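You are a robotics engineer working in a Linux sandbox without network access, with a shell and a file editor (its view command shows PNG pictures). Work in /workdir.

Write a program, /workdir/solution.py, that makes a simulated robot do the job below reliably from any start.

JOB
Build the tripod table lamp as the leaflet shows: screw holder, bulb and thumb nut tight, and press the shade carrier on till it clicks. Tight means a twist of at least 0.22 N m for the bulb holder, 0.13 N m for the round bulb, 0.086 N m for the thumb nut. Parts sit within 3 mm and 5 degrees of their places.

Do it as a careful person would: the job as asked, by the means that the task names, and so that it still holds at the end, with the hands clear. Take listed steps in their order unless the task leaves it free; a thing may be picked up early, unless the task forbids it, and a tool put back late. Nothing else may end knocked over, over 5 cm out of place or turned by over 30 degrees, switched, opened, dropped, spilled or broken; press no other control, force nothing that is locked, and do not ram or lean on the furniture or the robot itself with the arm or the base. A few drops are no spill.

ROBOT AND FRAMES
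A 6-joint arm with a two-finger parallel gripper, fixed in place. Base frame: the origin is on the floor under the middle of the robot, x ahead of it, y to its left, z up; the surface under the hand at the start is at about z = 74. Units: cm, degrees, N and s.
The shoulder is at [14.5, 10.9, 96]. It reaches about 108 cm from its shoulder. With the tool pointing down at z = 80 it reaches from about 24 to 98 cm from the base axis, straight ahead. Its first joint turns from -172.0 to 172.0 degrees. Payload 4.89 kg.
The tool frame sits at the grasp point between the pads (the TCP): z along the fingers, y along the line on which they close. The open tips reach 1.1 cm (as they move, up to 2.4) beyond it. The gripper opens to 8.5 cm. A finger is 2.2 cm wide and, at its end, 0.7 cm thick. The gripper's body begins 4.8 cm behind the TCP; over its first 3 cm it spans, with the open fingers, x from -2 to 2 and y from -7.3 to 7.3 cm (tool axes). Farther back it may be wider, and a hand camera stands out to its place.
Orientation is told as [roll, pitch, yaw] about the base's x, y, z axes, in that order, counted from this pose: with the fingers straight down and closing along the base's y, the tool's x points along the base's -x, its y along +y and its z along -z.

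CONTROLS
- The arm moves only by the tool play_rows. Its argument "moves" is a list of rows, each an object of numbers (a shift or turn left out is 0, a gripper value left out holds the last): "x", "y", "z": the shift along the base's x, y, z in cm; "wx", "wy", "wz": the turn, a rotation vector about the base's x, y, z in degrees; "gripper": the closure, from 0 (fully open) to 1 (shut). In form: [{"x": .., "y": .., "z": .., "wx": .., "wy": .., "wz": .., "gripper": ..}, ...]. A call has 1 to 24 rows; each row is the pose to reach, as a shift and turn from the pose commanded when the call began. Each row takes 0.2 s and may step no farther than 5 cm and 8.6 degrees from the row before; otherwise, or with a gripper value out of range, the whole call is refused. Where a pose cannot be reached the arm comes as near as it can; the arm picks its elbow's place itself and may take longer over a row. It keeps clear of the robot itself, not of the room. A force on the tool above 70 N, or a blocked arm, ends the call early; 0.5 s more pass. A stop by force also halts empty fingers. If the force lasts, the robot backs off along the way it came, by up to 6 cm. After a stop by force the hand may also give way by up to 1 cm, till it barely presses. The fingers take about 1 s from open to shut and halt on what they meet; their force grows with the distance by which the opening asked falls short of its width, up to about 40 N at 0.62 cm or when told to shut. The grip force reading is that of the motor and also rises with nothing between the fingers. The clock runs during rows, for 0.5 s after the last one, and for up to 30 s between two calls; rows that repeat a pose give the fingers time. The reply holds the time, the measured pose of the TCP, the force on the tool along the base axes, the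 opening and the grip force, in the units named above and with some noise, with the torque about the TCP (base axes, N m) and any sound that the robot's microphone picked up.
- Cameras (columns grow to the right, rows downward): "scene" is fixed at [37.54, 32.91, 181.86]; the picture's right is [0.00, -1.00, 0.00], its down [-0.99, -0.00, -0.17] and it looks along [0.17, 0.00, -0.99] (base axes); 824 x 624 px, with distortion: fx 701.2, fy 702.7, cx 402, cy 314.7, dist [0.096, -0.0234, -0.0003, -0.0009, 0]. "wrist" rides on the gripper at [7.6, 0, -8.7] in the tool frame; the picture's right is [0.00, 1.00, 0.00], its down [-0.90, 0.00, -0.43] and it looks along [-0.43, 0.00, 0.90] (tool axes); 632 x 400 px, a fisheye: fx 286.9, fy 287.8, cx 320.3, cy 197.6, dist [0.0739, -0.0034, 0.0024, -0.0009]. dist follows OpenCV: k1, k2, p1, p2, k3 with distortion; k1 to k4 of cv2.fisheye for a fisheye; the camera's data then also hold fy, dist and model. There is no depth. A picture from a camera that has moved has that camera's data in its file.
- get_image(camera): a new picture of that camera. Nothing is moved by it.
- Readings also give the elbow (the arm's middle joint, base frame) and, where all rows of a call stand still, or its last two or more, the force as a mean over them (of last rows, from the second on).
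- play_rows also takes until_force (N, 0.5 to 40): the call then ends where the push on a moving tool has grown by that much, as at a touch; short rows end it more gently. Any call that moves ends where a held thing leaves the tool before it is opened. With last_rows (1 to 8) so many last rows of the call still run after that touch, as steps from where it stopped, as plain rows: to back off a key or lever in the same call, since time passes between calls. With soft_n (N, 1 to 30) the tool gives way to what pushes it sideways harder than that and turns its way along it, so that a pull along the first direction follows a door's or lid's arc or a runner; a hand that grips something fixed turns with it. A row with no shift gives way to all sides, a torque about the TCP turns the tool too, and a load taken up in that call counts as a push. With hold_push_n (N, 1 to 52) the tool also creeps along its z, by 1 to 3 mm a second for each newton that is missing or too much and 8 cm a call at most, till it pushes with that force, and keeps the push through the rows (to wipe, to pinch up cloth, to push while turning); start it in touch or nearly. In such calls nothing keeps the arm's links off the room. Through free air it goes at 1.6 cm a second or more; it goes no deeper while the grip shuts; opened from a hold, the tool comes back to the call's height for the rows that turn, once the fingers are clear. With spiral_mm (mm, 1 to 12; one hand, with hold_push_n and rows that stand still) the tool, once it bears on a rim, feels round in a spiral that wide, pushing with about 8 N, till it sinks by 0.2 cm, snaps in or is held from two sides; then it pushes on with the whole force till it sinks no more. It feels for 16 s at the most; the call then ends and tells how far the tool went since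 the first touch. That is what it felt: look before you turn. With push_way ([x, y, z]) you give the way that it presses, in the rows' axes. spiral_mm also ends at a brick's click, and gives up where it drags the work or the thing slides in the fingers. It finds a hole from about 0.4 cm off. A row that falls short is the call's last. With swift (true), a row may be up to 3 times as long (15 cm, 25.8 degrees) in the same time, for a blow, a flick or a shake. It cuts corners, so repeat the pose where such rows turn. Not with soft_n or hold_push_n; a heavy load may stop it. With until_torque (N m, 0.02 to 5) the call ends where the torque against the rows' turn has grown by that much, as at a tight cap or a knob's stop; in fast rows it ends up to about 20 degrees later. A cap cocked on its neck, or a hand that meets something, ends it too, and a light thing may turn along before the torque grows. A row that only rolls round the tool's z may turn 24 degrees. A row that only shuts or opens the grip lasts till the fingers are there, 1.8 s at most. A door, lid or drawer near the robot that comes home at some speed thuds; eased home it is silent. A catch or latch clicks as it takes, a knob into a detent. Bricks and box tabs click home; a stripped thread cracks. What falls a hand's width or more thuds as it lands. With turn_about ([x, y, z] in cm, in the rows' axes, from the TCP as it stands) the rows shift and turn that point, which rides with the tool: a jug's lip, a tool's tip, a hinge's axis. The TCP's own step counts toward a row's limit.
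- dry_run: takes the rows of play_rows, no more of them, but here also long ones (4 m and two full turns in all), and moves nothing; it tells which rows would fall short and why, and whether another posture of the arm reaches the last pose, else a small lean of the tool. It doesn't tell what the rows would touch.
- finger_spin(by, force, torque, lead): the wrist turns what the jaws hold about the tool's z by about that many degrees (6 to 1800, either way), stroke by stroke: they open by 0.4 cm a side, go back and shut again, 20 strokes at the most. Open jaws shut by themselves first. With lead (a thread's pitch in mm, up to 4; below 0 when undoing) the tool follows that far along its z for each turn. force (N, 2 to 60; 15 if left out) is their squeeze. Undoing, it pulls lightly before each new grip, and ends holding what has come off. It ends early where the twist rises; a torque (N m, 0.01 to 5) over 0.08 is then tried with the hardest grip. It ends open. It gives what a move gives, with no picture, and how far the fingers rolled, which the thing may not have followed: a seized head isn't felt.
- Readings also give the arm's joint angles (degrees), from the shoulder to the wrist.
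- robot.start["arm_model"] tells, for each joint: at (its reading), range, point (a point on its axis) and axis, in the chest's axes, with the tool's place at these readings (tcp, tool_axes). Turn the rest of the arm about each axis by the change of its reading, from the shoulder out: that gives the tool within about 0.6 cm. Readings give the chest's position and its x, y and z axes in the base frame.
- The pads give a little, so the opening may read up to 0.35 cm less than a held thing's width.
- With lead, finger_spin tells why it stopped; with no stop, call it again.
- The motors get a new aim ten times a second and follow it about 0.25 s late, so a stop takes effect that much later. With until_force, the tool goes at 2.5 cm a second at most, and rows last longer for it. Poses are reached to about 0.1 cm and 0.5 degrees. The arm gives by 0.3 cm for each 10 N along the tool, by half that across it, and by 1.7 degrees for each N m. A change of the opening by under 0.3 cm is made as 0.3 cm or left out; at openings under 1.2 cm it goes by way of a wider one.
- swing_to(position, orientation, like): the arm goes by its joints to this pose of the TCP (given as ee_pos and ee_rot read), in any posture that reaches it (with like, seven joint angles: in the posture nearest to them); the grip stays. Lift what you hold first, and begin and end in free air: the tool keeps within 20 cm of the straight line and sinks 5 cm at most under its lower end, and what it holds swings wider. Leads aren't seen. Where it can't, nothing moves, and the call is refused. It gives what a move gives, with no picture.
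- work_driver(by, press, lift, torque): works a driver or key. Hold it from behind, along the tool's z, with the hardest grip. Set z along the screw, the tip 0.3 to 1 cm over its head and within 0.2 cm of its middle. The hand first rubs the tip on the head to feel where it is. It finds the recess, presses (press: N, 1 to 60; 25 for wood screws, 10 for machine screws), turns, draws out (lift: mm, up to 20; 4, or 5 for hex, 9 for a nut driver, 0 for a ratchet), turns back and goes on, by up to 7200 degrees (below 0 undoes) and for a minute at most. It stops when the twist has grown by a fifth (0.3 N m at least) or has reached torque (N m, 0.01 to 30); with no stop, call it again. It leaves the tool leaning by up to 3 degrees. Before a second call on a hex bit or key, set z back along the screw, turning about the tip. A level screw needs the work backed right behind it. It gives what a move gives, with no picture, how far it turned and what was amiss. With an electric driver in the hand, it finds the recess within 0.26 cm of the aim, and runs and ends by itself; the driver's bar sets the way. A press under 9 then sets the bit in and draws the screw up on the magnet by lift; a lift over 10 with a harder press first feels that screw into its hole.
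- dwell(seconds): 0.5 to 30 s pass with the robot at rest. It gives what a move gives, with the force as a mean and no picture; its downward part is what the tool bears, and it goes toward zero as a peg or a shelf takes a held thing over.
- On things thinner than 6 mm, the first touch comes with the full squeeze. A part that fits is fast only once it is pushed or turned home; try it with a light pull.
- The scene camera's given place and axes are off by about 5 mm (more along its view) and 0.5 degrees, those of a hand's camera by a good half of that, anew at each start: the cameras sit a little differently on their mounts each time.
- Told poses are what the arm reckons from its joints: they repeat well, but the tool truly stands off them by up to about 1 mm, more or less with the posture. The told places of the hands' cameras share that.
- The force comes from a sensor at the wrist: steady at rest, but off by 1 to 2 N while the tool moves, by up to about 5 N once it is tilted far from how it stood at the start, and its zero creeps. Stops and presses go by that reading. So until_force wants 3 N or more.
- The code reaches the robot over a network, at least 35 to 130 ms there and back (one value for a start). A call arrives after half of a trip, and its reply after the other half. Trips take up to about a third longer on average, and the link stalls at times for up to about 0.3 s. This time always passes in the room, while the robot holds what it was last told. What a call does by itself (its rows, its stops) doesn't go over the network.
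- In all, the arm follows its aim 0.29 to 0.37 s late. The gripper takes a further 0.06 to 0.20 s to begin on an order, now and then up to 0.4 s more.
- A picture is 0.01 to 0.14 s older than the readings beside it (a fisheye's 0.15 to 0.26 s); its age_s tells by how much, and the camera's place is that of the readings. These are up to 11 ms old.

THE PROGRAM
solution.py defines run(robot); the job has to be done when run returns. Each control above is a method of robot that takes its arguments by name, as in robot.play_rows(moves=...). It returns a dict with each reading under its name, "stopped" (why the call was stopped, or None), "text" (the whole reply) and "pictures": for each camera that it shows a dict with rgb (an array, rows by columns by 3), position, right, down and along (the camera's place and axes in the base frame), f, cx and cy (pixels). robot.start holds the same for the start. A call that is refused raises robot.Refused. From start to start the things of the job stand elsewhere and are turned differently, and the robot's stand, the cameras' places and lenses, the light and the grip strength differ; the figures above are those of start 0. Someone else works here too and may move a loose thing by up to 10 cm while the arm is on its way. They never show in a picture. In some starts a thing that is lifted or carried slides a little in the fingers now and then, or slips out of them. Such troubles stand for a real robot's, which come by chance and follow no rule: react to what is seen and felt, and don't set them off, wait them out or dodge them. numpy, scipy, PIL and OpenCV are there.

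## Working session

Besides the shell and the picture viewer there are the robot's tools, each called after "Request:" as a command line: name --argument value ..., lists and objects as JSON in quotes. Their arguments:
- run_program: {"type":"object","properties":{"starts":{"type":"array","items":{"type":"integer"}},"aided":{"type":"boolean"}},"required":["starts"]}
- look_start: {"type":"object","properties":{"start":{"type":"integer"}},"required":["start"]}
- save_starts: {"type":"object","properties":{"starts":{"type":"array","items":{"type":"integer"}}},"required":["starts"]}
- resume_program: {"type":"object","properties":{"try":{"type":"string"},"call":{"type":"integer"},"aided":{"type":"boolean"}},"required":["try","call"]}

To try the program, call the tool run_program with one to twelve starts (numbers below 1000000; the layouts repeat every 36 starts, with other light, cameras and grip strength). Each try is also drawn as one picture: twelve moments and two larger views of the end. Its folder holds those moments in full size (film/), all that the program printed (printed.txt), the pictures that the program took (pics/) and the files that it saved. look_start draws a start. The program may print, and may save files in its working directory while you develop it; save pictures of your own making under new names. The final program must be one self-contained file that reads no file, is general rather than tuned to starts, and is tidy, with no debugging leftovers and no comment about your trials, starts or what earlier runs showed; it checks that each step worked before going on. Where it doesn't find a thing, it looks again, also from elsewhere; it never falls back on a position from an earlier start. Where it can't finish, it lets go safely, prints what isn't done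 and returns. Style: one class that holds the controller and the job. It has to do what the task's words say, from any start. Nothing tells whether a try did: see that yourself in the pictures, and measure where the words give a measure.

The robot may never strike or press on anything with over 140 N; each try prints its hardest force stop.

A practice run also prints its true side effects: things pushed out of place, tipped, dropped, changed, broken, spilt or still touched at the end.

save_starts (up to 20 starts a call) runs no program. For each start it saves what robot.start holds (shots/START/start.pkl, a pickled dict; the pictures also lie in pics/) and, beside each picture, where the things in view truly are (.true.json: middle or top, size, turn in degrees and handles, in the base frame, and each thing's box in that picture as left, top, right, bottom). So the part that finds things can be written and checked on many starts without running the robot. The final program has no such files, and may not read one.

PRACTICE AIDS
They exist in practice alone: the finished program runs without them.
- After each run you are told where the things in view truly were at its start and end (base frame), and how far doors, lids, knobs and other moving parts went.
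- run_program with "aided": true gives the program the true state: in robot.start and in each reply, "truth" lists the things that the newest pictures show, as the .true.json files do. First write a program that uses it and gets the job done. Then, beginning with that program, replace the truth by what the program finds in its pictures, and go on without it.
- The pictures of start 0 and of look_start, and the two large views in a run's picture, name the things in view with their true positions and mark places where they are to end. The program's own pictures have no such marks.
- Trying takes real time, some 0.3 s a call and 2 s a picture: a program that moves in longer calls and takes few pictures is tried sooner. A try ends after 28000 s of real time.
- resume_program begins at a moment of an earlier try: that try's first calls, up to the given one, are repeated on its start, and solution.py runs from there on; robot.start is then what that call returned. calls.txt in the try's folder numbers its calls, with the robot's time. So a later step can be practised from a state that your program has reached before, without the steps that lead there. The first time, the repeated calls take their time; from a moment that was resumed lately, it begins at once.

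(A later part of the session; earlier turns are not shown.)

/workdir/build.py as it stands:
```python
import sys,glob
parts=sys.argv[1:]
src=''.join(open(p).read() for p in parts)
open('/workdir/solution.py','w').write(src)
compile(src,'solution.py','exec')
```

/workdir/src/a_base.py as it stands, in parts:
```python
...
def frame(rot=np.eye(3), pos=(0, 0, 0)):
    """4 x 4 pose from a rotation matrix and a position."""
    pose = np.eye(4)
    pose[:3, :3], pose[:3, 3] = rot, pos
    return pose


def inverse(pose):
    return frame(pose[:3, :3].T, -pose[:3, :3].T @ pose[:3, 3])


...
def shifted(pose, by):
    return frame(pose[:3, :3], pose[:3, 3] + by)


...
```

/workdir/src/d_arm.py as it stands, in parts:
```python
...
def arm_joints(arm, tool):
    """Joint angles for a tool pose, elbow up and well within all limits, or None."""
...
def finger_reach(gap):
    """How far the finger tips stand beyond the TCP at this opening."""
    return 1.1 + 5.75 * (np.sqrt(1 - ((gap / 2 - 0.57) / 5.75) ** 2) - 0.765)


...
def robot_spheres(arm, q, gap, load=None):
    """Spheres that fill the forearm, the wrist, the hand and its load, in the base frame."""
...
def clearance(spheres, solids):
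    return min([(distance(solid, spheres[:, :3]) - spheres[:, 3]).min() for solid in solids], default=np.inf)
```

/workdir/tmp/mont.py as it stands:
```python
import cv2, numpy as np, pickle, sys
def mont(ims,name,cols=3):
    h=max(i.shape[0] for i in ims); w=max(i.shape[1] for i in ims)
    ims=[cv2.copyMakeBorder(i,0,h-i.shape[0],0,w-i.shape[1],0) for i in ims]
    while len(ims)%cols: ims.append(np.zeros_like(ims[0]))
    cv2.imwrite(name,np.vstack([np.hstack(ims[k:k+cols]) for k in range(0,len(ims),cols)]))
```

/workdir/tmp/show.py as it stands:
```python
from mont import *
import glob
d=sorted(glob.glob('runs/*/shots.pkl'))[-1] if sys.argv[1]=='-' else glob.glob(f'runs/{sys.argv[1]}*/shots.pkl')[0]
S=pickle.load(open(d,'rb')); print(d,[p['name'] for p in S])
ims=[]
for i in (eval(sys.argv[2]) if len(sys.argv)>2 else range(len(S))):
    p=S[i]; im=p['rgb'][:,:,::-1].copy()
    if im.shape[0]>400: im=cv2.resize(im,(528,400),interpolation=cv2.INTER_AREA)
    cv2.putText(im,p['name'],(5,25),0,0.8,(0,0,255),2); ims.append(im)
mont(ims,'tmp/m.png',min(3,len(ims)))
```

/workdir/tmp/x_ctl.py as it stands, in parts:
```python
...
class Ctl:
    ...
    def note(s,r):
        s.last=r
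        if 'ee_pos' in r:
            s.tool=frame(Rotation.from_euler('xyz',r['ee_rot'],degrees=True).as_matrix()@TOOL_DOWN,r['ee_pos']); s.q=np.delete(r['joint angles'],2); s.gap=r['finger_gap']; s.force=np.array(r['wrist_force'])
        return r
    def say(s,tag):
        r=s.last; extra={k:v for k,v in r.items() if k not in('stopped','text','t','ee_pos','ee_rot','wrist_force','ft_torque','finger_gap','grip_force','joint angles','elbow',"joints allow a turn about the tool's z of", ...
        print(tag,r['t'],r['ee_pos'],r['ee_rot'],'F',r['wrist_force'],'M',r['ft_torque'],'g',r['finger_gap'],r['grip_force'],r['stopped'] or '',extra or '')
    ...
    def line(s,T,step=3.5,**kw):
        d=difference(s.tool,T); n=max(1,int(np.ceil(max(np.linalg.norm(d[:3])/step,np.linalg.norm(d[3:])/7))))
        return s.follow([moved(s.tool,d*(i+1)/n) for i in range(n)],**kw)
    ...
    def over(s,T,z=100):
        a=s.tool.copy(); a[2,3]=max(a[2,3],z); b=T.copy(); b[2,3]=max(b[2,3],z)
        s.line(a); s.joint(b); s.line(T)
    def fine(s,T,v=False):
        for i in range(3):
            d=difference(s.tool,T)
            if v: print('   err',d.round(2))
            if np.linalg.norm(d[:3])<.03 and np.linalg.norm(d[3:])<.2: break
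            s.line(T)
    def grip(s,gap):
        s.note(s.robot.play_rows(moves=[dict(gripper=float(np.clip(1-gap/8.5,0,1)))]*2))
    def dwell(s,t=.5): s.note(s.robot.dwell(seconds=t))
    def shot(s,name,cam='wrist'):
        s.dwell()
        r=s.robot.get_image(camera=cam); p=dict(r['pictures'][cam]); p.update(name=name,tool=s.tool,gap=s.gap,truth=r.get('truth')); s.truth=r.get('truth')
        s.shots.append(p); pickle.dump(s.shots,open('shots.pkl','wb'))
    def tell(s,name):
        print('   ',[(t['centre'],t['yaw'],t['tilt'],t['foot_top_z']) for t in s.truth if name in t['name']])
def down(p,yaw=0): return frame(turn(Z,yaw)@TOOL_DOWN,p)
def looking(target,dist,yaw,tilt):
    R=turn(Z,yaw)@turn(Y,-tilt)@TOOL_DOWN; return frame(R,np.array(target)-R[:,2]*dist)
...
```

View /workdir/tmp/m.png

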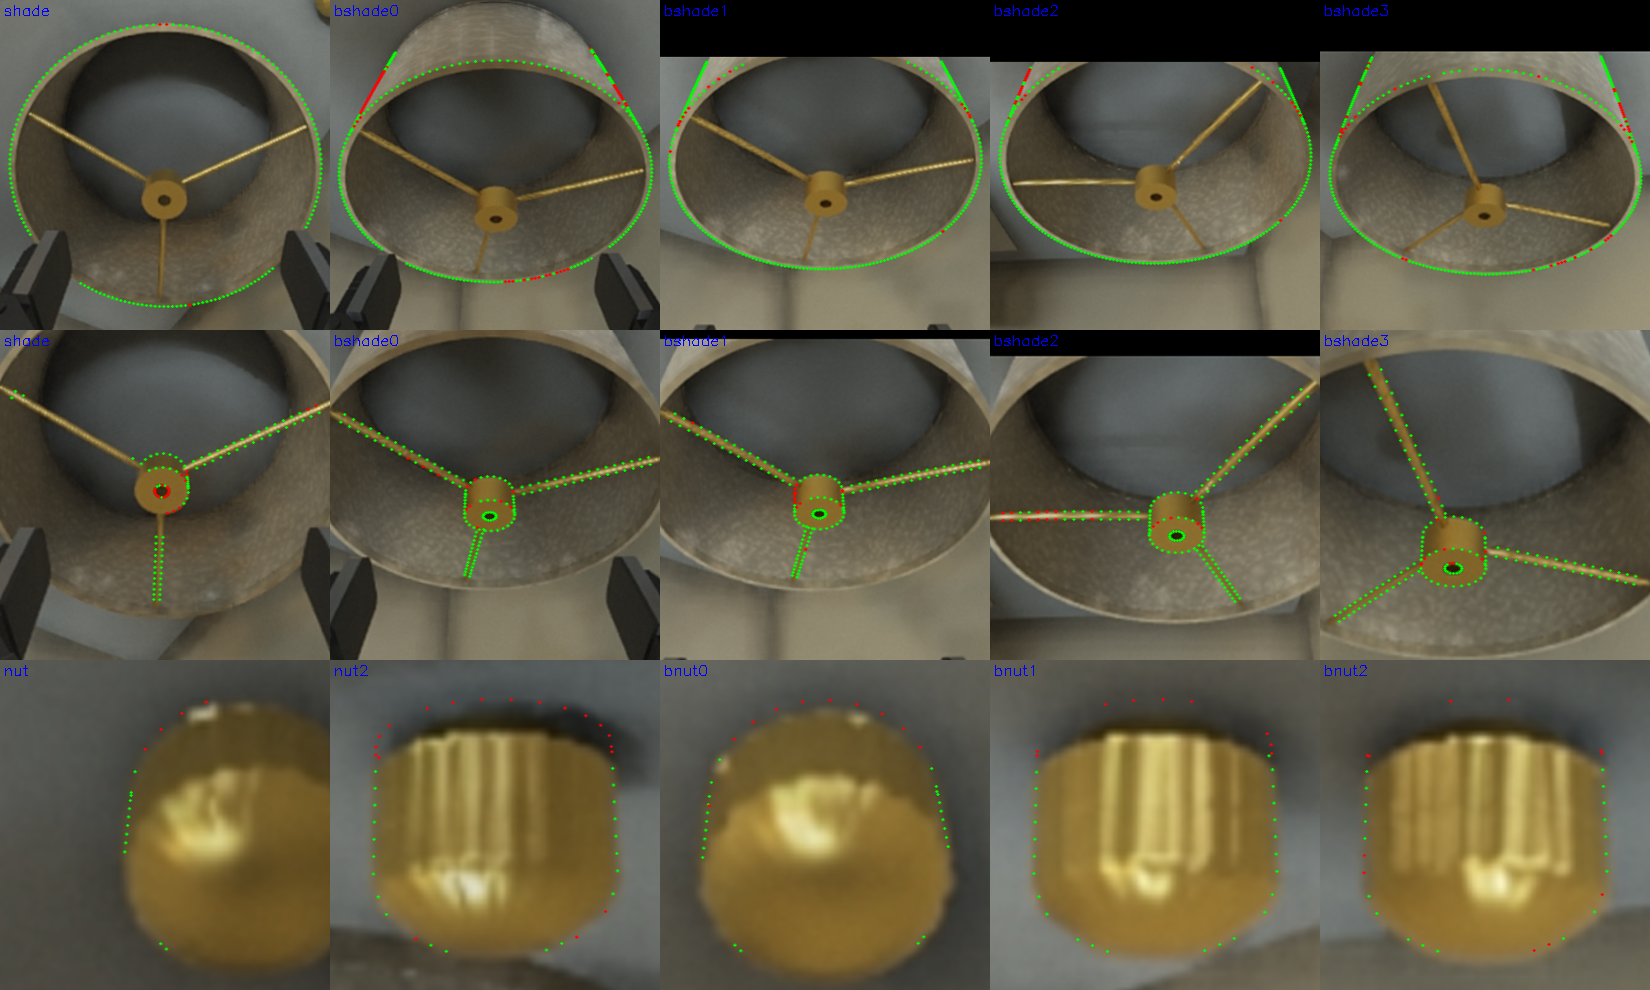

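```bash
cd /workdir
cat > tmp/x1.py <<'E'
def run(robot):
    c=Ctl(robot); F=np.array([60.3,31.22,74]); c.dwell()
    c.line(shifted(c.tool,[0,0,3])); c.grip(4)
    lamp=[('drums',np.array([[*F[:2],7.5,74,76.3],[*F[:2],5.5,76,82],[*F[:2],3.5,82,89],[*F[:2],2.9,89,101.5]]))]
    S=np.array([77.39,56.09,74+9.85]); tip=finger_reach(2.3)
    for yaw,tilt in [(36,5),(36,10),(36,15),(36,20),(20,15),(50,15)]:
        T=looking(S,tip,yaw,tilt); q=arm_joints(c.arm,T)
        if q is not None: print(yaw,tilt,q.round(),clearance(robot_spheres(c.arm,q,4),lamp))
    T=looking(S+[0,0,.1],tip,36,10)
    c.over(shifted(T,[0,0,5]),106); c.shot('pre'); c.line(T,.5,until_force=5); c.fine(T); c.grip(0); c.say('shut'); c.shot('shut'); c.tell('drum')
    G=inverse(frame(pos=[77.39,56.09,74]))@c.tool
    c.line(shifted(c.tool,[0,0,4])); c.shot('up'); c.say('up'); c.tell('drum')
    c.line(shifted(c.tool,[-6,-2,25])); c.shot('high'); c.tell('drum')
    T=frame(pos=F+[0,0,28.5])@G; c.line(T); c.shot('over'); c.tell('drum')
    T=frame(pos=F+[0,0,27.4+.5-9.14])@G; c.line(T,2); c.fine(T); c.shot('above'); c.tell('drum'); c.tell('carr')
    c.line(shifted(c.tool,[0,0,-3.2]),.2,until_force=4); c.dwell(); c.say('down'); c.shot('down'); c.tell('drum')
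E
python3 build.py src/a_base.py src/d_arm.py tmp/x_ctl.py tmp/x1.py
```

```text
(no output)
```

Request:
resume_program --try "017_start0" --call 477 --aided true

```text
start 0: the program crashed; ended at 909 s after 4 calls; force stops 0; side effects: none; picture: runs/019_start0/film.png
truly, at the start (base frame, cm): lamp foot middle [66.3, 32.4, 82.1], turned -66.0 degrees; lamp leg middle [68.3, 17.3, 74.7], turned -88.0 degrees; lamp leg middle [66.9, 6.8, 74.7], turned -90.0 degrees; lamp leg middle [69.1, -4.3, 74.7], turned -98.0 degrees; lamp hub middle [48.6, 31.4, 75.0], turned -42.0 degrees; drum shade middle [77.4, 56.0, 79.3], turned 176.0 degrees; bulb holder middle [41.1, 11.6, 75.8], turned 0.0 degrees; round bulb middle [50.6, 6.4, 75.5], turned 42.0 degrees; shade carrier middle [49.5, 47.7, 75.8], turned 8.0 degrees; thumb nut middle [61.6, 61.4, 75.2], turned 57.0 degrees; block letter middle [53.0, -12.5, 77.4], turned -90.0 degrees; block letter middle [53.0, -20.5, 77.4], turned -90.0 degrees; bulb stand middle [56.0, -4.5, 75.0], turned -90.0 degrees; block letter middle [62.0, -12.5, 77.4], turned -90.0 degrees; block letter middle [53.0, -28.5, 77.4], turned -90.0 degrees; block letter middle [62.0, -20.5, 77.4], turned -90.0 degrees
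truly, at the end (base frame, cm): lamp foot middle [60.3, 31.2, 82.1], turned 174.0 degrees; lamp leg middle [57.2, 29.9, 81.6], turned 24.0 degrees; lamp leg middle [60.7, 34.6, 81.6], turned -94.0 degrees; lamp hub middle [60.2, 31.2, 88.0], turned -42.0 degrees; drum shade middle [77.4, 56.0, 79.3], turned 176.0 degrees; bulb holder middle [60.3, 31.2, 90.8], turned -18.0 degrees; round bulb middle [60.3, 31.2, 94.4], turned 165.0 degrees; shade carrier middle [60.3, 31.2, 95.4], turned 105.0 degrees; thumb nut middle [61.6, 61.4, 75.2], turned 57.0 degrees; lamp leaflet middle [89.6, 16.3, 87.3], turned -91.0 degrees
36 5 [ 30.  65.  31. 101.  89.  -6.] 4.37852706219927
36 10 [ 29.  61.  42. 113.  89.  -7.] 3.9818727057431644
36 15 [ 29.  57.  50. 123.  88.  -7.] 2.6077107316420207
36 20 [ 29.  55.  57. 132.  88.  -7.] 0.9530823286826164
20 15 [ 30.  58.  49. 122.  93.  10.] 2.7156665899485457
50 15 [ 28.  58.  50. 121.  84. -21.] 2.9008162647393156
Traceback (most recent call last):
  File "solution.py", line 265, in run
    c.over(shifted(T,[0,0,5]),106); c.shot('pre'); c.line(T,.5,until_force=5); c.fine(T); c.grip(0); c.say('shut'); c.shot('shut'); c.tell('drum')
    ~~~~~~^^^^^^^^^^^^^^^^^^^^^^^^
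  File "solution.py", line 231, in over
    s.line(a); s.joint(b); s.line(T)
               ~~~~~~~^^^
  File "solution.py", line 223, in joint
    q=arm_joints(s.arm,T); assert q is not None,T
                                  ^^^^^^^^^^^^^
AssertionError: [[-7.96726208e-01 -5.87785252e-01  1.40484327e-01  7.70497578e+01]
 [-5.78855474e-01  8.09016994e-01  1.02067838e-01  5.58427996e+01]
 [-1.73648178e-01  0.00000000e+00 -9.84807753e-01  1.06000000e+02]
 [ 0.00000000e+00  0.00000000e+00  0.00000000e+00  1.00000000e+00]]
```

```bash
cd /workdir && python3 tmp/show.py - "[0,1,2,4,5,6]"; tail -8 runs/019*/calls.txt
```

```text
runs/018_start0/shots.pkl ['shade0', 'shade1', 'shade2', 'shade3', 'nut0', 'nut1', 'nut2']
474 900.9 s dwell
475 901.0 s get_image
476 902.4 s play_rows
477 903.5 s dwell
478 904.6 s dwell
479 905.8 s play_rows
480 907.5 s play_rows
481 908.7 s play_rows
```

View /workdir/tmp/m.png

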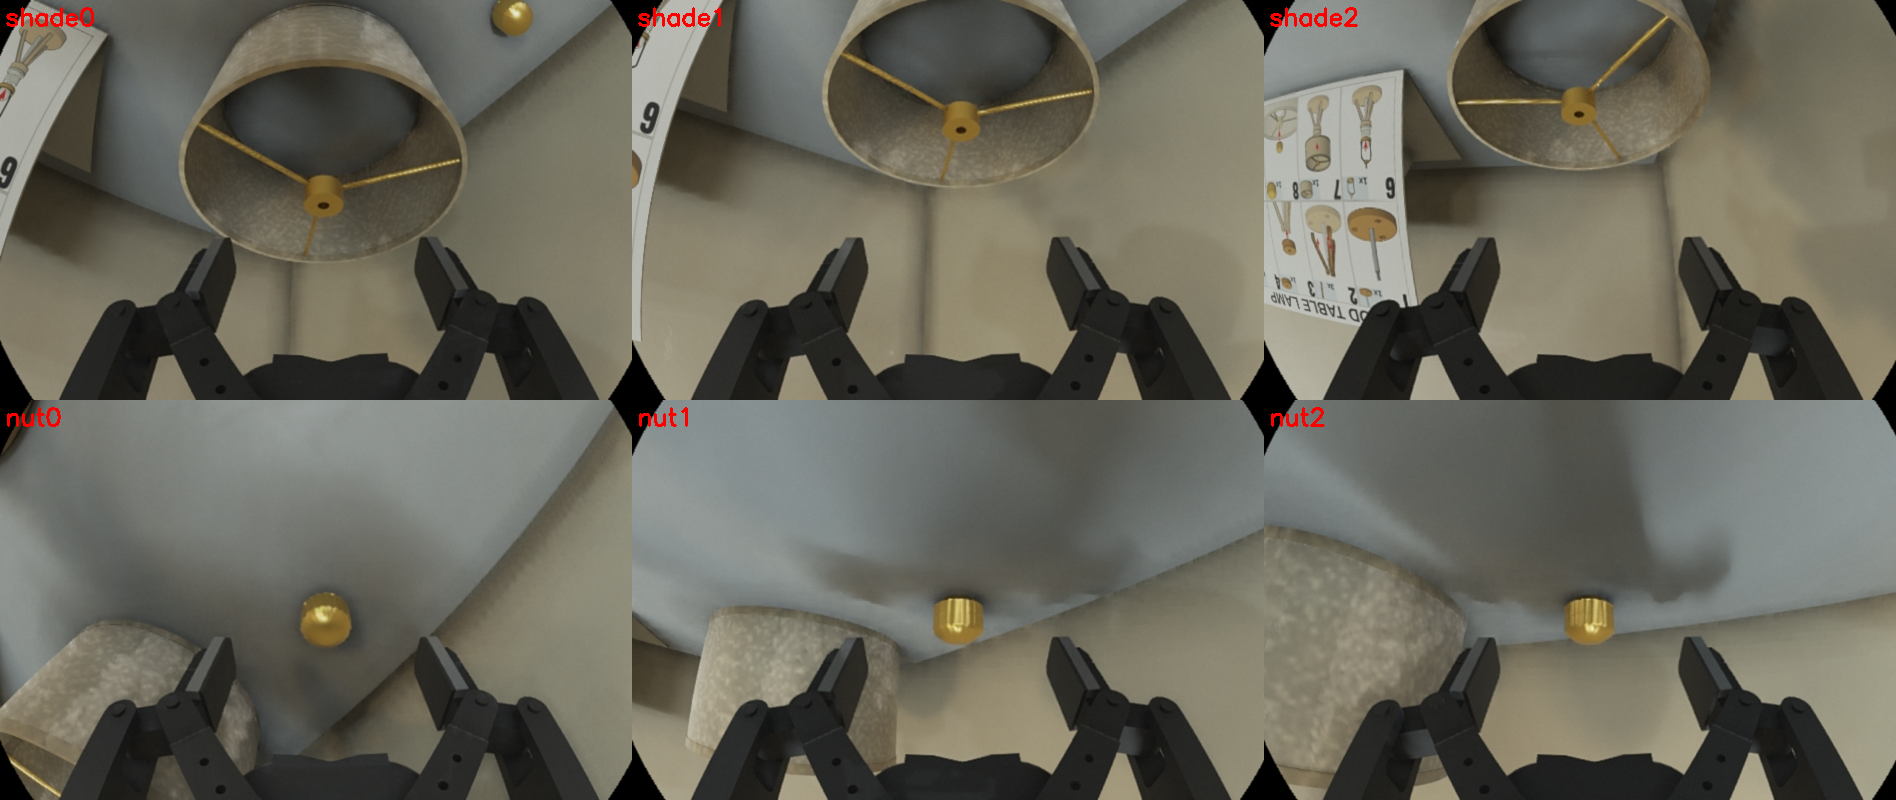

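```bash
cd /workdir && sed -i "s/c.over(shifted(T,\[0,0,5\]),106); c.shot('pre')/c.line(shifted(T,[-7,-5,20])); c.line(shifted(T,[0,0,5])); c.shot('pre')/; s/c.line(shifted(c.tool,\[-6,-2,25\]))/c.line(shifted(c.tool,[-8,-2,10])); c.line(shifted(c.tool,[-5,-4,16]))/" tmp/x1.py && python3 build.py src/a_base.py src/d_arm.py tmp/x_ctl.py tmp/x1.py
```

```text
(no output)
```

Request:
resume_program --try "017_start0" --call 477 --aided true

```text
start 0: the program ran to its end; ended at 947 s after 34 calls; force stops 0; side effects: tl shade is still touched; picture: runs/020_start0/film.png
truly, at the start (base frame, cm): lamp foot middle [66.3, 32.4, 82.1], turned -66.0 degrees; lamp leg middle [68.3, 17.3, 74.7], turned -88.0 degrees; lamp leg middle [66.9, 6.8, 74.7], turned -90.0 degrees; lamp leg middle [69.1, -4.3, 74.7], turned -98.0 degrees; lamp hub middle [48.6, 31.4, 75.0], turned -42.0 degrees; drum shade middle [77.4, 56.0, 79.3], turned 176.0 degrees; bulb holder middle [41.1, 11.6, 75.8], turned 0.0 degrees; round bulb middle [50.6, 6.4, 75.5], turned 42.0 degrees; shade carrier middle [49.5, 47.7, 75.8], turned 8.0 degrees; thumb nut middle [61.6, 61.4, 75.2], turned 57.0 degrees; block letter middle [53.0, -12.5, 77.4], turned -90.0 degrees; block letter middle [53.0, -20.5, 77.4], turned -90.0 degrees; bulb stand middle [56.0, -4.5, 75.0], turned -90.0 degrees; block letter middle [62.0, -12.5, 77.4], turned -90.0 degrees; block letter middle [53.0, -28.5, 77.4], turned -90.0 degrees; block letter middle [62.0, -20.5, 77.4], turned -90.0 degrees
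truly, at the end (base frame, cm): lamp foot middle [60.3, 31.2, 82.1], turned 174.0 degrees; lamp leg middle [57.2, 29.9, 81.6], turned 24.0 degrees; lamp leg middle [60.7, 34.6, 81.6], turned -94.0 degrees; lamp leg middle [63.0, 29.2, 81.6], turned 144.0 degrees; lamp hub middle [60.2, 31.2, 88.0], turned -42.0 degrees; drum shade middle [60.3, 31.1, 95.3], turned 176.0 degrees; bulb holder middle [60.3, 31.2, 90.8], turned -18.0 degrees; round bulb middle [60.3, 31.2, 94.4], turned 165.0 degrees; shade carrier middle [60.3, 31.2, 95.4], turned 105.0 degrees; thumb nut middle [61.6, 61.4, 75.2], turned 57.0 degrees; lamp leaflet middle [89.6, 16.3, 87.3], turned -91.0 degrees; bulb stand middle [56.0, -4.5, 75.0], turned -90.0 degrees
36 5 [ 30.  65.  31. 101.  89.  -6.] 4.37852706219927
36 10 [ 29.  61.  42. 113.  89.  -7.] 3.9818727057431644
36 15 [ 29.  57.  50. 123.  88.  -7.] 2.6077107316420207
36 20 [ 29.  55.  57. 132.  88.  -7.] 0.9530823286826164
20 15 [ 30.  58.  49. 122.  93.  10.] 2.7156665899485457
50 15 [ 28.  58.  50. 121.  84. -21.] 2.9008162647393156
shut 921.4 [77.09, 55.84, 86.36] [0.1, -10.1, 35.6] F [-0.7, -0.3, 0.1] M [0.04, -0.04, -0.02] g 2.41 39.4  {'mean force': [-0.07, -0.61, 0.02]}
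    [([77.4, 56.0, 79.3], 176.0, 0, [74.0, 84.6])]
up 925.0 [77.09, 55.84, 90.34] [0.2, -10.0, 35.6] F [-0.3, -0.2, -1.5] M [0.04, -0.04, -0.03] g 2.41 39.4  {'mean force': [-0.31, -0.19, -1.36]}
    [([77.4, 56.0, 83.3], 176.0, 0, [78.0, 88.6])]
    [([64.4, 50.1, 109.3], 176.0, 0, [104.0, 114.6])]
    [([60.3, 31.2, 107.8], 176.0, 0, [102.5, 113.2])]
    [([60.2, 31.1, 98.0], 176.0, 0, [92.7, 103.4])]
    [([60.3, 31.2, 95.4], 105.0, 0, [89.4, 101.4])]
  stop 944.4 [59.96, 30.97, 102.31] [0.0, -10.0, 35.7] F [0.2, 0.5, -0.2] M [-0.05, -0.05, -0.05] g 2.41 39.8 stopped in row 17: the force on the tool changed by as much as was asked; the commanded pose now lies on the row's line, as far along as the tool got {'stopped in row 17': "the force on the tool changed by as much as was asked; the commanded pose now lies on the row's line, as far along as the tool got"}
down 945.4 [59.96, 30.97, 102.31] [0.0, -10.0, 35.7] F [-0.1, 0.2, -0.6] M [-0.01, -0.05, -0.04] g 2.41 39.2  {'mean force': [0.09, 0.18, -0.35]}
    [([60.3, 31.1, 95.3], 176.0, 0, [89.9, 100.6])]
```

```bash
cd /workdir && python3 tmp/show.py - "[0,1,2,4,5,6]"; tail -8 runs/020*/calls.txt
```

```text
runs/020_start0/shots.pkl ['pre', 'shut', 'up', 'high', 'over', 'above', 'down']
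504 937.8 s play_rows
505 939.0 s play_rows
506 940.0 s dwell
507 940.1 s get_image
508 944.4 s play_rows
509 945.4 s dwell
510 946.5 s dwell
511 946.6 s get_image
```

View /workdir/tmp/m.png

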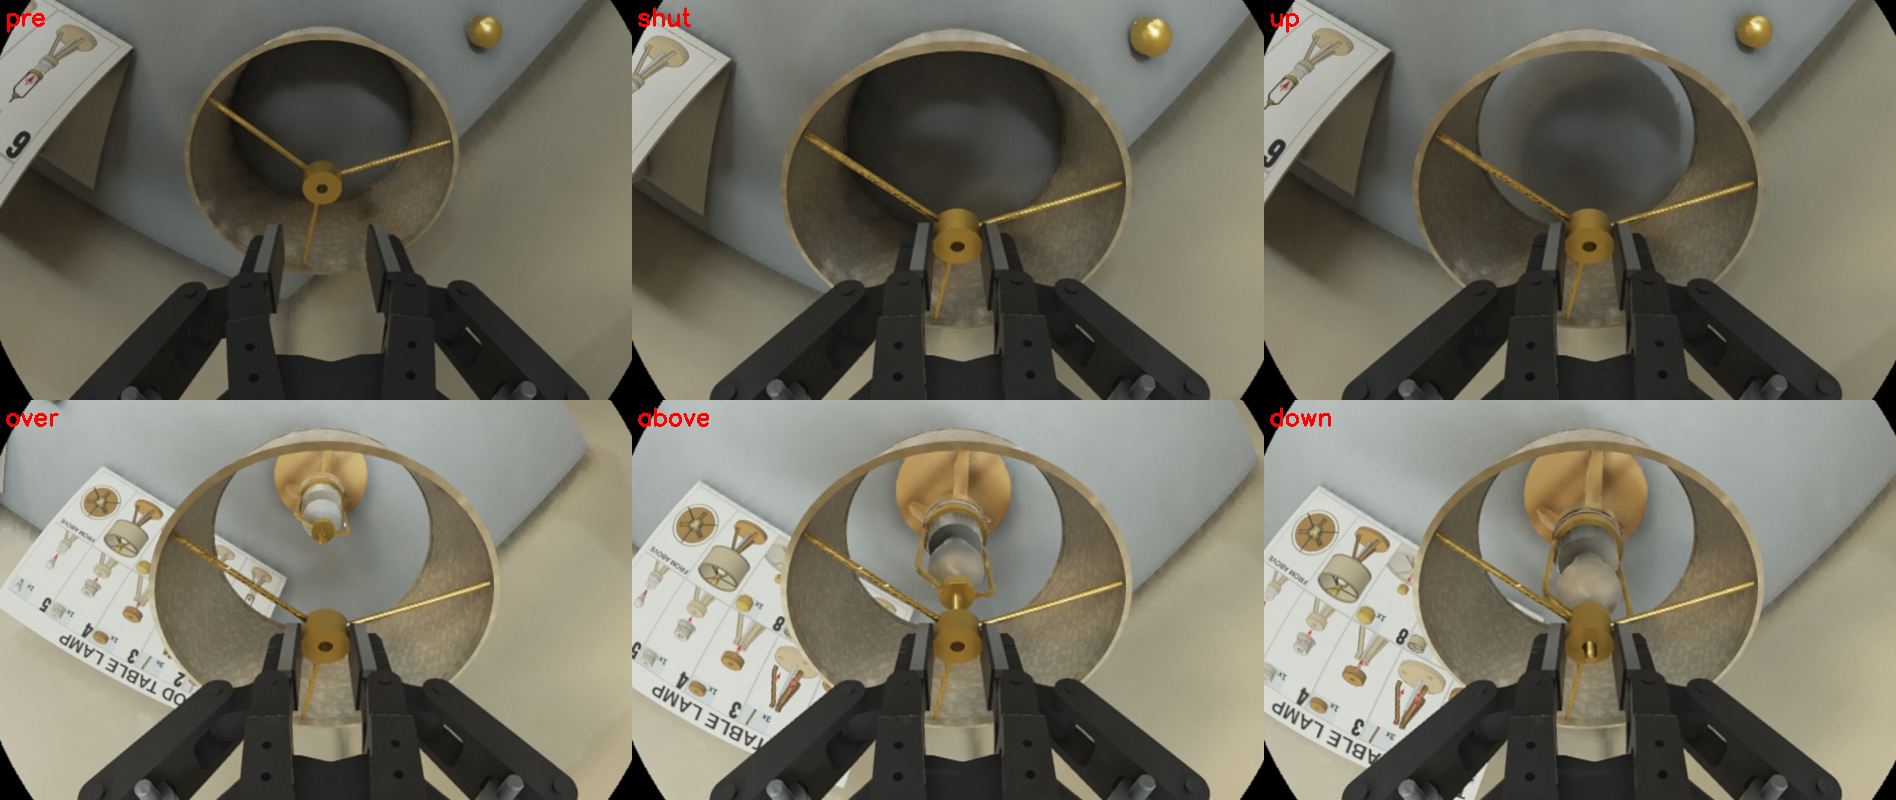

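```bash
cd /workdir && cp tmp/x1.py tmp/x1_shade.py; cat > tmp/x1.py <<'E'
def run(robot):
    c=Ctl(robot); F=np.array([60.3,31.22,74]); c.dwell()
    T0=c.tool.copy()
    for off in [(.2,.1),(.3,.1),(.45,.1),(.08,.4),(-.2,.1),(.08,.1)]:
        c.fine(shifted(T0,[*off,0])); c.line(shifted(c.tool,[0,0,-3.2]),.2,until_force=5); c.dwell(); c.say(str(off)); 
        if off!=(.08,.1): c.line(shifted(c.tool,[0,0,T0[2,3]-c.tool[2,3]]),.5)
    c.grip(4); c.line(shifted(c.tool,[0,0,5])); c.shot('shade on'); c.tell('drum'); c.tell('foot')
    N=np.array([61.55,61.54,74]); tip=finger_reach(2.6)
    T=down(N+[0,0,.55+tip],45); c.line(down([55,55,108],45)); c.line(shifted(T,[0,0,5])); c.grip(4.5); c.shot('pre'); c.line(T,1.5); c.fine(T); c.grip(0); c.say('shut'); c.line(shifted(c.tool,[0,0,4])); c.shot('up'); c.tell('nut')
    c.line(down([55,55,108],45)); T0=down(F+[0,0,27.4+.4+.55+tip],45); c.line(shifted(T0,[0,0,3])); c.fine(T0); c.shot('above'); c.tell('nut')
    for off in [(.15,0),(.25,0),(.4,0),(0,-.25),(0,0)]:
        c.fine(shifted(T0,[*off,0])); c.line(shifted(c.tool,[0,0,-2]),.2,until_force=5); c.dwell(); c.say(str(off)); 
        if off!=(0,0): c.line(shifted(c.tool,[0,0,T0[2,3]-c.tool[2,3]]),.5)
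    c.shot('down'); c.tell('nut')
    for i in range(4):
        c.note(robot.finger_spin(by=1800,lead=1.0,torque=.06,force=15)); c.say("spin"); c.shot('spin'); c.tell('nut'); c.tell('carr'); c.tell('drum')
        if c.last['stopped']: break
        if 'twist' in c.last['text']: break
E
python3 - <<'E'
s=open('/workdir/tmp/x1.py').read()
s=s.replace("c.say(\"spin\"); c.shot('spin')","c.say(\"spin\"); st=c.last['stopped']; c.shot('spin')").replace("        if c.last['stopped']: break\n        if 'twist' in c.last['text']: break\n","        if st: break\n")
open('/workdir/tmp/x1.py','w').write(s)
E
python3 build.py src/a_base.py src/d_arm.py tmp/x_ctl.py tmp/x1.py
```

```text
(no output)
```

Request:
resume_program --try "020_start0" --call 506 --aided true

```text
start 0: the program ran to its end; ended at 1242 s after 98 calls; force stops 0; side effects: none; picture: runs/021_start0/film.png
truly, at the start (base frame, cm): lamp foot middle [66.3, 32.4, 82.1], turned -66.0 degrees; lamp leg middle [68.3, 17.3, 74.7], turned -88.0 degrees; lamp leg middle [66.9, 6.8, 74.7], turned -90.0 degrees; lamp leg middle [69.1, -4.3, 74.7], turned -98.0 degrees; lamp hub middle [48.6, 31.4, 75.0], turned -42.0 degrees; drum shade middle [77.4, 56.0, 79.3], turned 176.0 degrees; bulb holder middle [41.1, 11.6, 75.8], turned 0.0 degrees; round bulb middle [50.6, 6.4, 75.5], turned 42.0 degrees; shade carrier middle [49.5, 47.7, 75.8], turned 8.0 degrees; thumb nut middle [61.6, 61.4, 75.2], turned 57.0 degrees; block letter middle [53.0, -12.5, 77.4], turned -90.0 degrees; block letter middle [53.0, -20.5, 77.4], turned -90.0 degrees; bulb stand middle [56.0, -4.5, 75.0], turned -90.0 degrees; block letter middle [62.0, -12.5, 77.4], turned -90.0 degrees; block letter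 middle [53.0, -28.5, 77.4], turned -90.0 degrees; block letter middle [62.0, -20.5, 77.4], turned -90.0 degrees
truly, at the end (base frame, cm): lamp foot middle [60.3, 31.2, 82.1], turned 174.0 degrees; lamp leg middle [57.2, 29.8, 81.6], turned 24.0 degrees; lamp leg middle [60.7, 34.5, 81.6], turned -95.0 degrees; lamp leg middle [63.0, 29.2, 81.6], turned 144.0 degrees; lamp hub middle [60.2, 31.2, 88.0], turned -41.0 degrees; drum shade middle [60.4, 31.1, 95.3], turned 174.0 degrees; bulb holder middle [60.3, 31.2, 90.8], turned -18.0 degrees; round bulb middle [60.3, 31.2, 94.4], turned 164.0 degrees; shade carrier middle [60.3, 31.2, 95.4], turned 104.0 degrees; thumb nut middle [60.3, 31.2, 101.8], turned -129.0 degrees; lamp leaflet middle [89.6, 16.3, 87.3], turned -91.0 degrees
 much as was asked; the commanded pose now lies on the row's line, as far along as the tool got"}
(0.4, 0) 1040.2 [60.64, 31.24, 104.17] [0.3, -0.2, 44.8] F [-0.7, 1.5, -0.6] M [0.36, 0.22, -0.05] g 2.64 40.0  {'mean force': [-0.18, -0.13, -0.32]}
  stop 1046.8 [60.32, 31.04, 104.4] [0.0, -0.1, 45.2] F [0.2, -0.1, 0.8] M [0.04, 0.03, -0.04] g 2.64 39.9 stopped in row 5: the force on the tool changed by as much as was asked; the commanded pose now lies on the row's line, as far along as the tool got {'stopped in row 5': "the force on the tool changed by as much as was asked; the commanded pose now lies on the row's line, as far along as the tool got"}
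(0, -0.25) 1047.9 [60.32, 31.04, 104.4] [0.0, -0.1, 45.2] F [0.2, -0.2, 0.5] M [0.06, 0.03, -0.02] g 2.64 39.2  {'mean force': [0.23, -0.18, 0.48]}
  stop 1054.2 [60.33, 31.24, 104.42] [0.0, -0.1, 45.2] F [0.5, -0.4, 0.0] M [0.09, 0.05, -0.02] g 2.64 39.7 stopped in row 5: the force on the tool changed by as much as was asked; the commanded pose now lies on the row's line, as far along as the tool got {'stopped in row 5': "the force on the tool changed by as much as was asked; the commanded pose now lies on the row's line, as far along as the tool got"}
(0, 0) 1055.2 [60.32, 31.23, 104.42] [0.0, -0.1, 45.2] F [0.6, -0.4, -0.5] M [0.09, 0.07, -0.02] g 2.64 39.9  {'mean force': [0.38, -0.47, -0.24]}
    [([60.3, 31.2, 102.6], 58.0, 1, [101.4, 103.9])]
spin 1125.0 [60.41, 31.22, 104.05] [0.0, 0.0, -134.9] F [0.1, 0.2, -0.1] M [0.01, 0.0, -0.02] g 4.04 0.1  {'mean force': [-0.05, -0.53, -0.34], 'fingers rolled': 1080.0, 'strokes': 7}
    [([60.4, 31.1, 102.1], 59.0, 0, [100.9, 103.3])]
    [([60.3, 31.2, 95.4], 105.0, 0, [89.4, 101.4])]
    [([60.4, 31.1, 95.3], 175.0, 0, [89.9, 100.6])]
spin 1192.6 [60.31, 31.21, 103.88] [-0.2, -0.2, -134.2] F [0.7, -0.4, -0.3] M [0.05, 0.09, -0.04] g 3.93 0.0  {'mean force': [0.46, -0.67, -0.41], 'fingers rolled': 900.0, 'strokes': 6}
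    [([60.4, 31.2, 101.9], -120.0, 0, [100.7, 103.1])]
    [([60.3, 31.2, 95.4], 105.0, 0, [89.4, 101.4])]
    [([60.4, 31.1, 95.3], 174.0, 0, [89.9, 100.6])]
spin 1241.2 [60.34, 31.21, 103.87] [0.7, -0.3, 36.6] F [-0.3, -1.2, -0.5] M [0.17, -0.03, -0.03] g 3.96 0.0 the twist at the wrist rose to the torque asked for {'mean force': [-0.21, -0.96, -0.1], 'fingers rolled': 361.0, 'strokes': 5}
    [([60.3, 31.2, 101.8], -129.0, 0, [100.6, 103.0])]
    [([60.3, 31.2, 95.4], 104.0, 0, [89.4, 101.4])]
    [([60.4, 31.1, 95.3], 174.0, 0, [89.9, 100.6])]
```

```bash
cd /workdir && python3 tmp/show.py - "[0,1,2,3,4,5]"; grep -v "  stop" runs/021*/printed.txt | cut -c1-230; tail -8 runs/021*/calls.txt
```

```text
runs/021_start0/shots.pkl ['shade on', 'pre', 'up', 'above', 'down', 'spin', 'spin', 'spin']
(0.2, 0.1) 946.6 [60.12, 31.06, 104.3] [0.0, -9.9, 35.7] F [-0.7, -1.8, -1.0] M [0.21, 0.06, 0.0] g 2.41 40.1  {'mean force': [-0.76, -1.74, -0.51]}
(0.3, 0.1) 953.4 [60.21, 31.06, 104.37] [0.0, -9.9, 35.7] F [-0.5, -1.1, -0.7] M [0.11, 0.08, 0.01] g 2.41 39.3  {'mean force': [-0.36, -1.2, -0.52]}
(0.45, 0.1) 961.3 [60.37, 31.13, 104.52] [0.0, -10.0, 35.7] F [0.0, -0.4, -0.7] M [0.08, -0.04, 0.0] g 2.41 39.3  {'mean force': [0.28, -0.33, -0.65]}
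(0.08, 0.4) 969.2 [60.0, 31.43, 104.51] [-0.1, -10.0, 35.7] F [-0.4, -1.2, 0.5] M [0.16, -0.05, -0.02] g 2.41 39.8  {'mean force': [-0.46, -1.01, 0.23]}
(-0.2, 0.1) 976.9 [59.73, 30.99, 104.52] [0.0, -10.0, 35.7] F [0.1, -0.3, 0.0] M [0.09, 0.01, -0.02] g 2.41 39.4  {'mean force': [-0.1, -0.17, 0.02]}
(0.08, 0.1) 987.0 [60.1, 31.04, 102.32] [0.0, -10.0, 35.7] F [0.5, -0.4, 0.2] M [0.07, 0.05, -0.01] g 2.41 39.5  {'mean force': [0.34, -0.46, 0.45]}
    [([60.4, 31.2, 95.3], 176.0, 0, [89.9, 100.6])]
    [([60.3, 31.2, 82.1], 174.0, 0, [74.0, 90.2])]
shut 1006.2 [61.55, 61.48, 76.97] [-0.2, 0.1, 45.2] F [-0.3, -0.4, -0.4] M [0.06, -0.02, -0.02] g 2.64 39.9  {'mean force': [-0.42, -0.36, 0.17], 'the forearm leant on something, up to 23 N': ''}
    [([61.5, 61.2, 78.8], 57.0, 0, [77.6, 80.1])]
    [([60.2, 31.2, 103.0], 56.0, 0, [101.8, 104.2])]
(0.15, 0) 1025.0 [60.45, 31.26, 104.13] [0.0, 0.2, 44.9] F [0.1, -0.4, -0.4] M [0.11, 0.06, -0.02] g 2.64 40.0  {'mean force': [0.23, -0.44, -0.52]}
(0.25, 0) 1032.6 [60.54, 31.25, 104.17] [0.3, -0.1, 45.4] F [-0.2, -0.4, 0.7] M [0.07, 0.02, -0.04] g 2.64 40.2  {'mean force': [0.07, -0.46, 0.48]}
(0.4, 0) 1040.2 [60.64, 31.24, 104.17] [0.3, -0.2, 44.8] F [-0.7, 1.5, -0.6] M [0.36, 0.22, -0.05] g 2.64 40.0  {'mean force': [-0.18, -0.13, -0.32]}
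(0, -0.25) 1047.9 [60.32, 31.04, 104.4] [0.0, -0.1, 45.2] F [0.2, -0.2, 0.5] M [0.06, 0.03, -0.02] g 2.64 39.2  {'mean force': [0.23, -0.18, 0.48]}
(0, 0) 1055.2 [60.32, 31.23, 104.42] [0.0, -0.1, 45.2] F [0.6, -0.4, -0.5] M [0.09, 0.07, -0.02] g 2.64 39.9  {'mean force': [0.38, -0.47, -0.24]}
    [([60.3, 31.2, 102.6], 58.0, 1, [101.4, 103.9])]
spin 1125.0 [60.41, 31.22, 104.05] [0.0, 0.0, -134.9] F [0.1, 0.2, -0.1] M [0.01, 0.0, -0.02] g 4.04 0.1  {'mean force': [-0.05, -0.53, -0.34], 'fingers rolled': 1080.0, 'strokes': 7}
    [([60.4, 31.1, 102.1], 59.0, 0, [100.9, 103.3])]
    [([60.3, 31.2, 95.4], 105.0, 0, [89.4, 101.4])]
    [([60.4, 31.1, 95.3], 175.0, 0, [89.9, 100.6])]
spin 1192.6 [60.31, 31.21, 103.88] [-0.2, -0.2, -134.2] F [0.7, -0.4, -0.3] M [0.05, 0.09, -0.04] g 3.93 0.0  {'mean force': [0.46, -0.67, -0.41], 'fingers rolled': 900.0, 'strokes': 6}
    [([60.4, 31.2, 101.9], -120.0, 0, [100.7, 103.1])]
    [([60.3, 31.2, 95.4], 105.0, 0, [89.4, 101.4])]
    [([60.4, 31.1, 95.3], 174.0, 0, [89.9, 100.6])]
spin 1241.2 [60.34, 31.21, 103.87] [0.7, -0.3, 36.6] F [-0.3, -1.2, -0.5] M [0.17, -0.03, -0.03] g 3.96 0.0 the twist at the wrist rose to the torque asked for {'mean force': [-0.21, -0.96, -0.1], 'fingers rolled': 361.0, 'strokes
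    [([60.3, 31.2, 101.8], -129.0, 0, [100.6, 103.0])]
    [([60.3, 31.2, 95.4], 104.0, 0, [89.4, 101.4])]
    [([60.4, 31.1, 95.3], 174.0, 0, [89.9, 100.6])]
597 1126.1 s dwell
598 1126.2 s get_image
599 1192.6 s finger_spin
600 1193.6 s dwell
601 1193.7 s get_image
602 1241.2 s finger_spin
603 1242.3 s dwell
604 1242.3 s get_image
```

View /workdir/tmp/m.png

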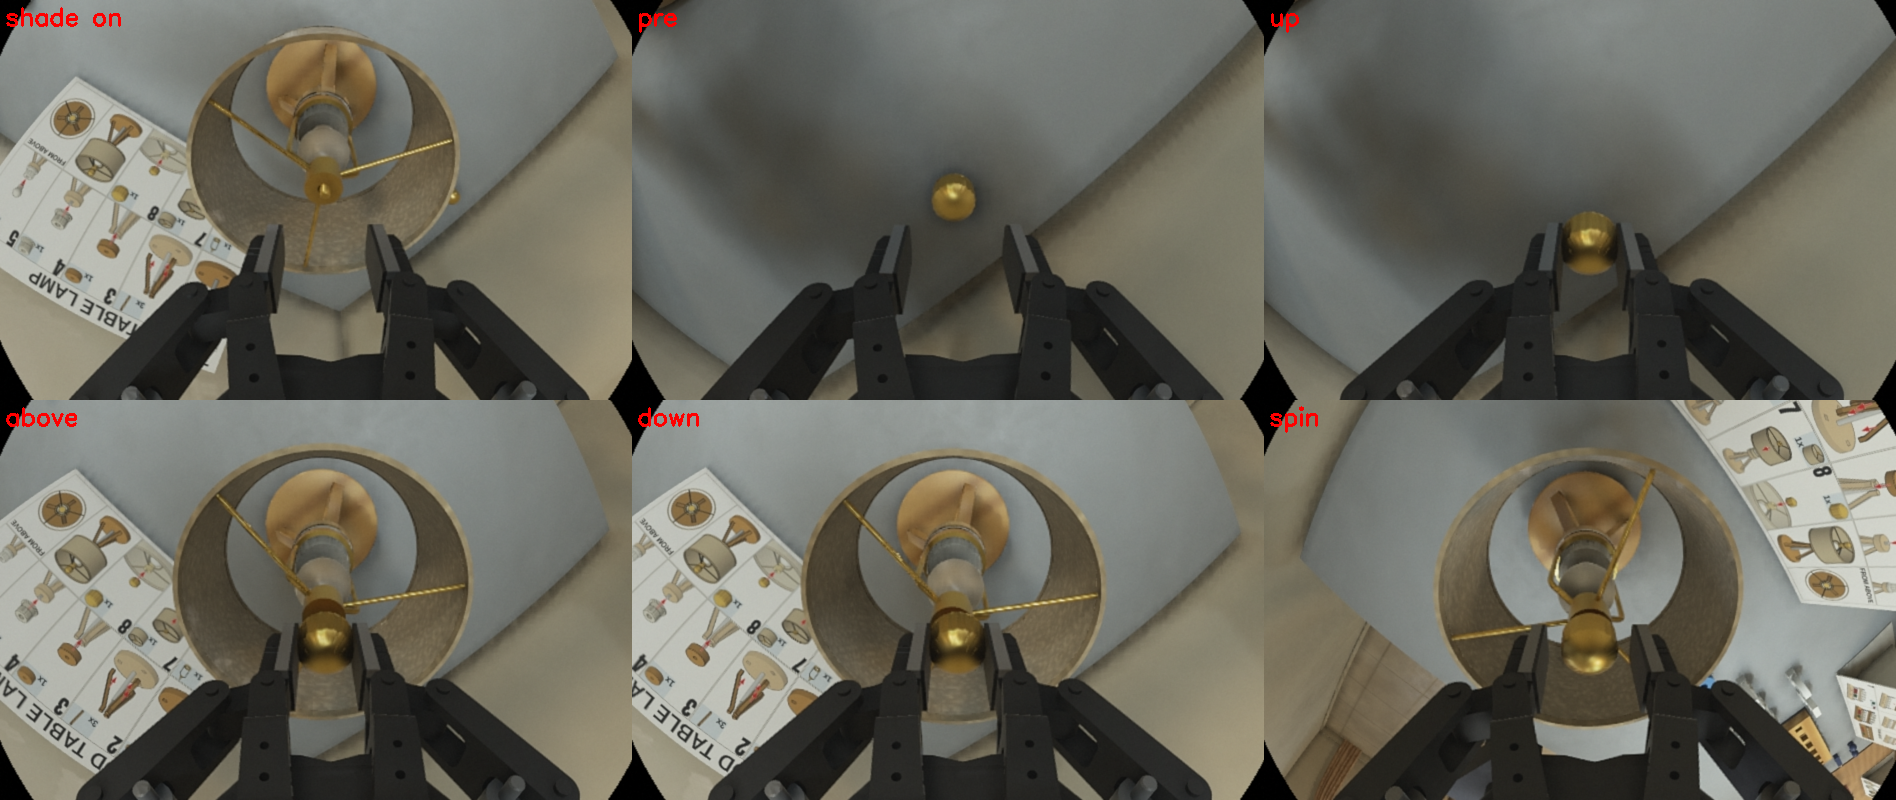

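```bash
cd /workdir
cp tmp/x1.py tmp/x1_nut.py; cat > tmp/x1.py <<'E'
def run(robot):
    c=Ctl(robot); c.dwell(); c.say('start'); 
    c.grip(0); c.say('shut')
    for i in range(32):
        c.note(robot.play_rows(moves=[dict(wz=-3)]*2)); m=c.last['ft_torque'][2]
        c.truth=robot.get_image(camera='wrist')['truth']
        print(c.last['ee_rot'][2],m,c.last['wrist_force'],c.last.get('heard'),[(t['name'][-3:],t['yaw']) for t in c.truth if t['name'] in('bulb holder','drum shade','shade carrier','thumb nut')])
        if m>.3: break
    c.grip(6); c.shot('x'); c.tell('nut')
E
python3 build.py src/a_base.py src/d_arm.py tmp/x_ctl.py tmp/x1.py
```

```text
(no output)
```

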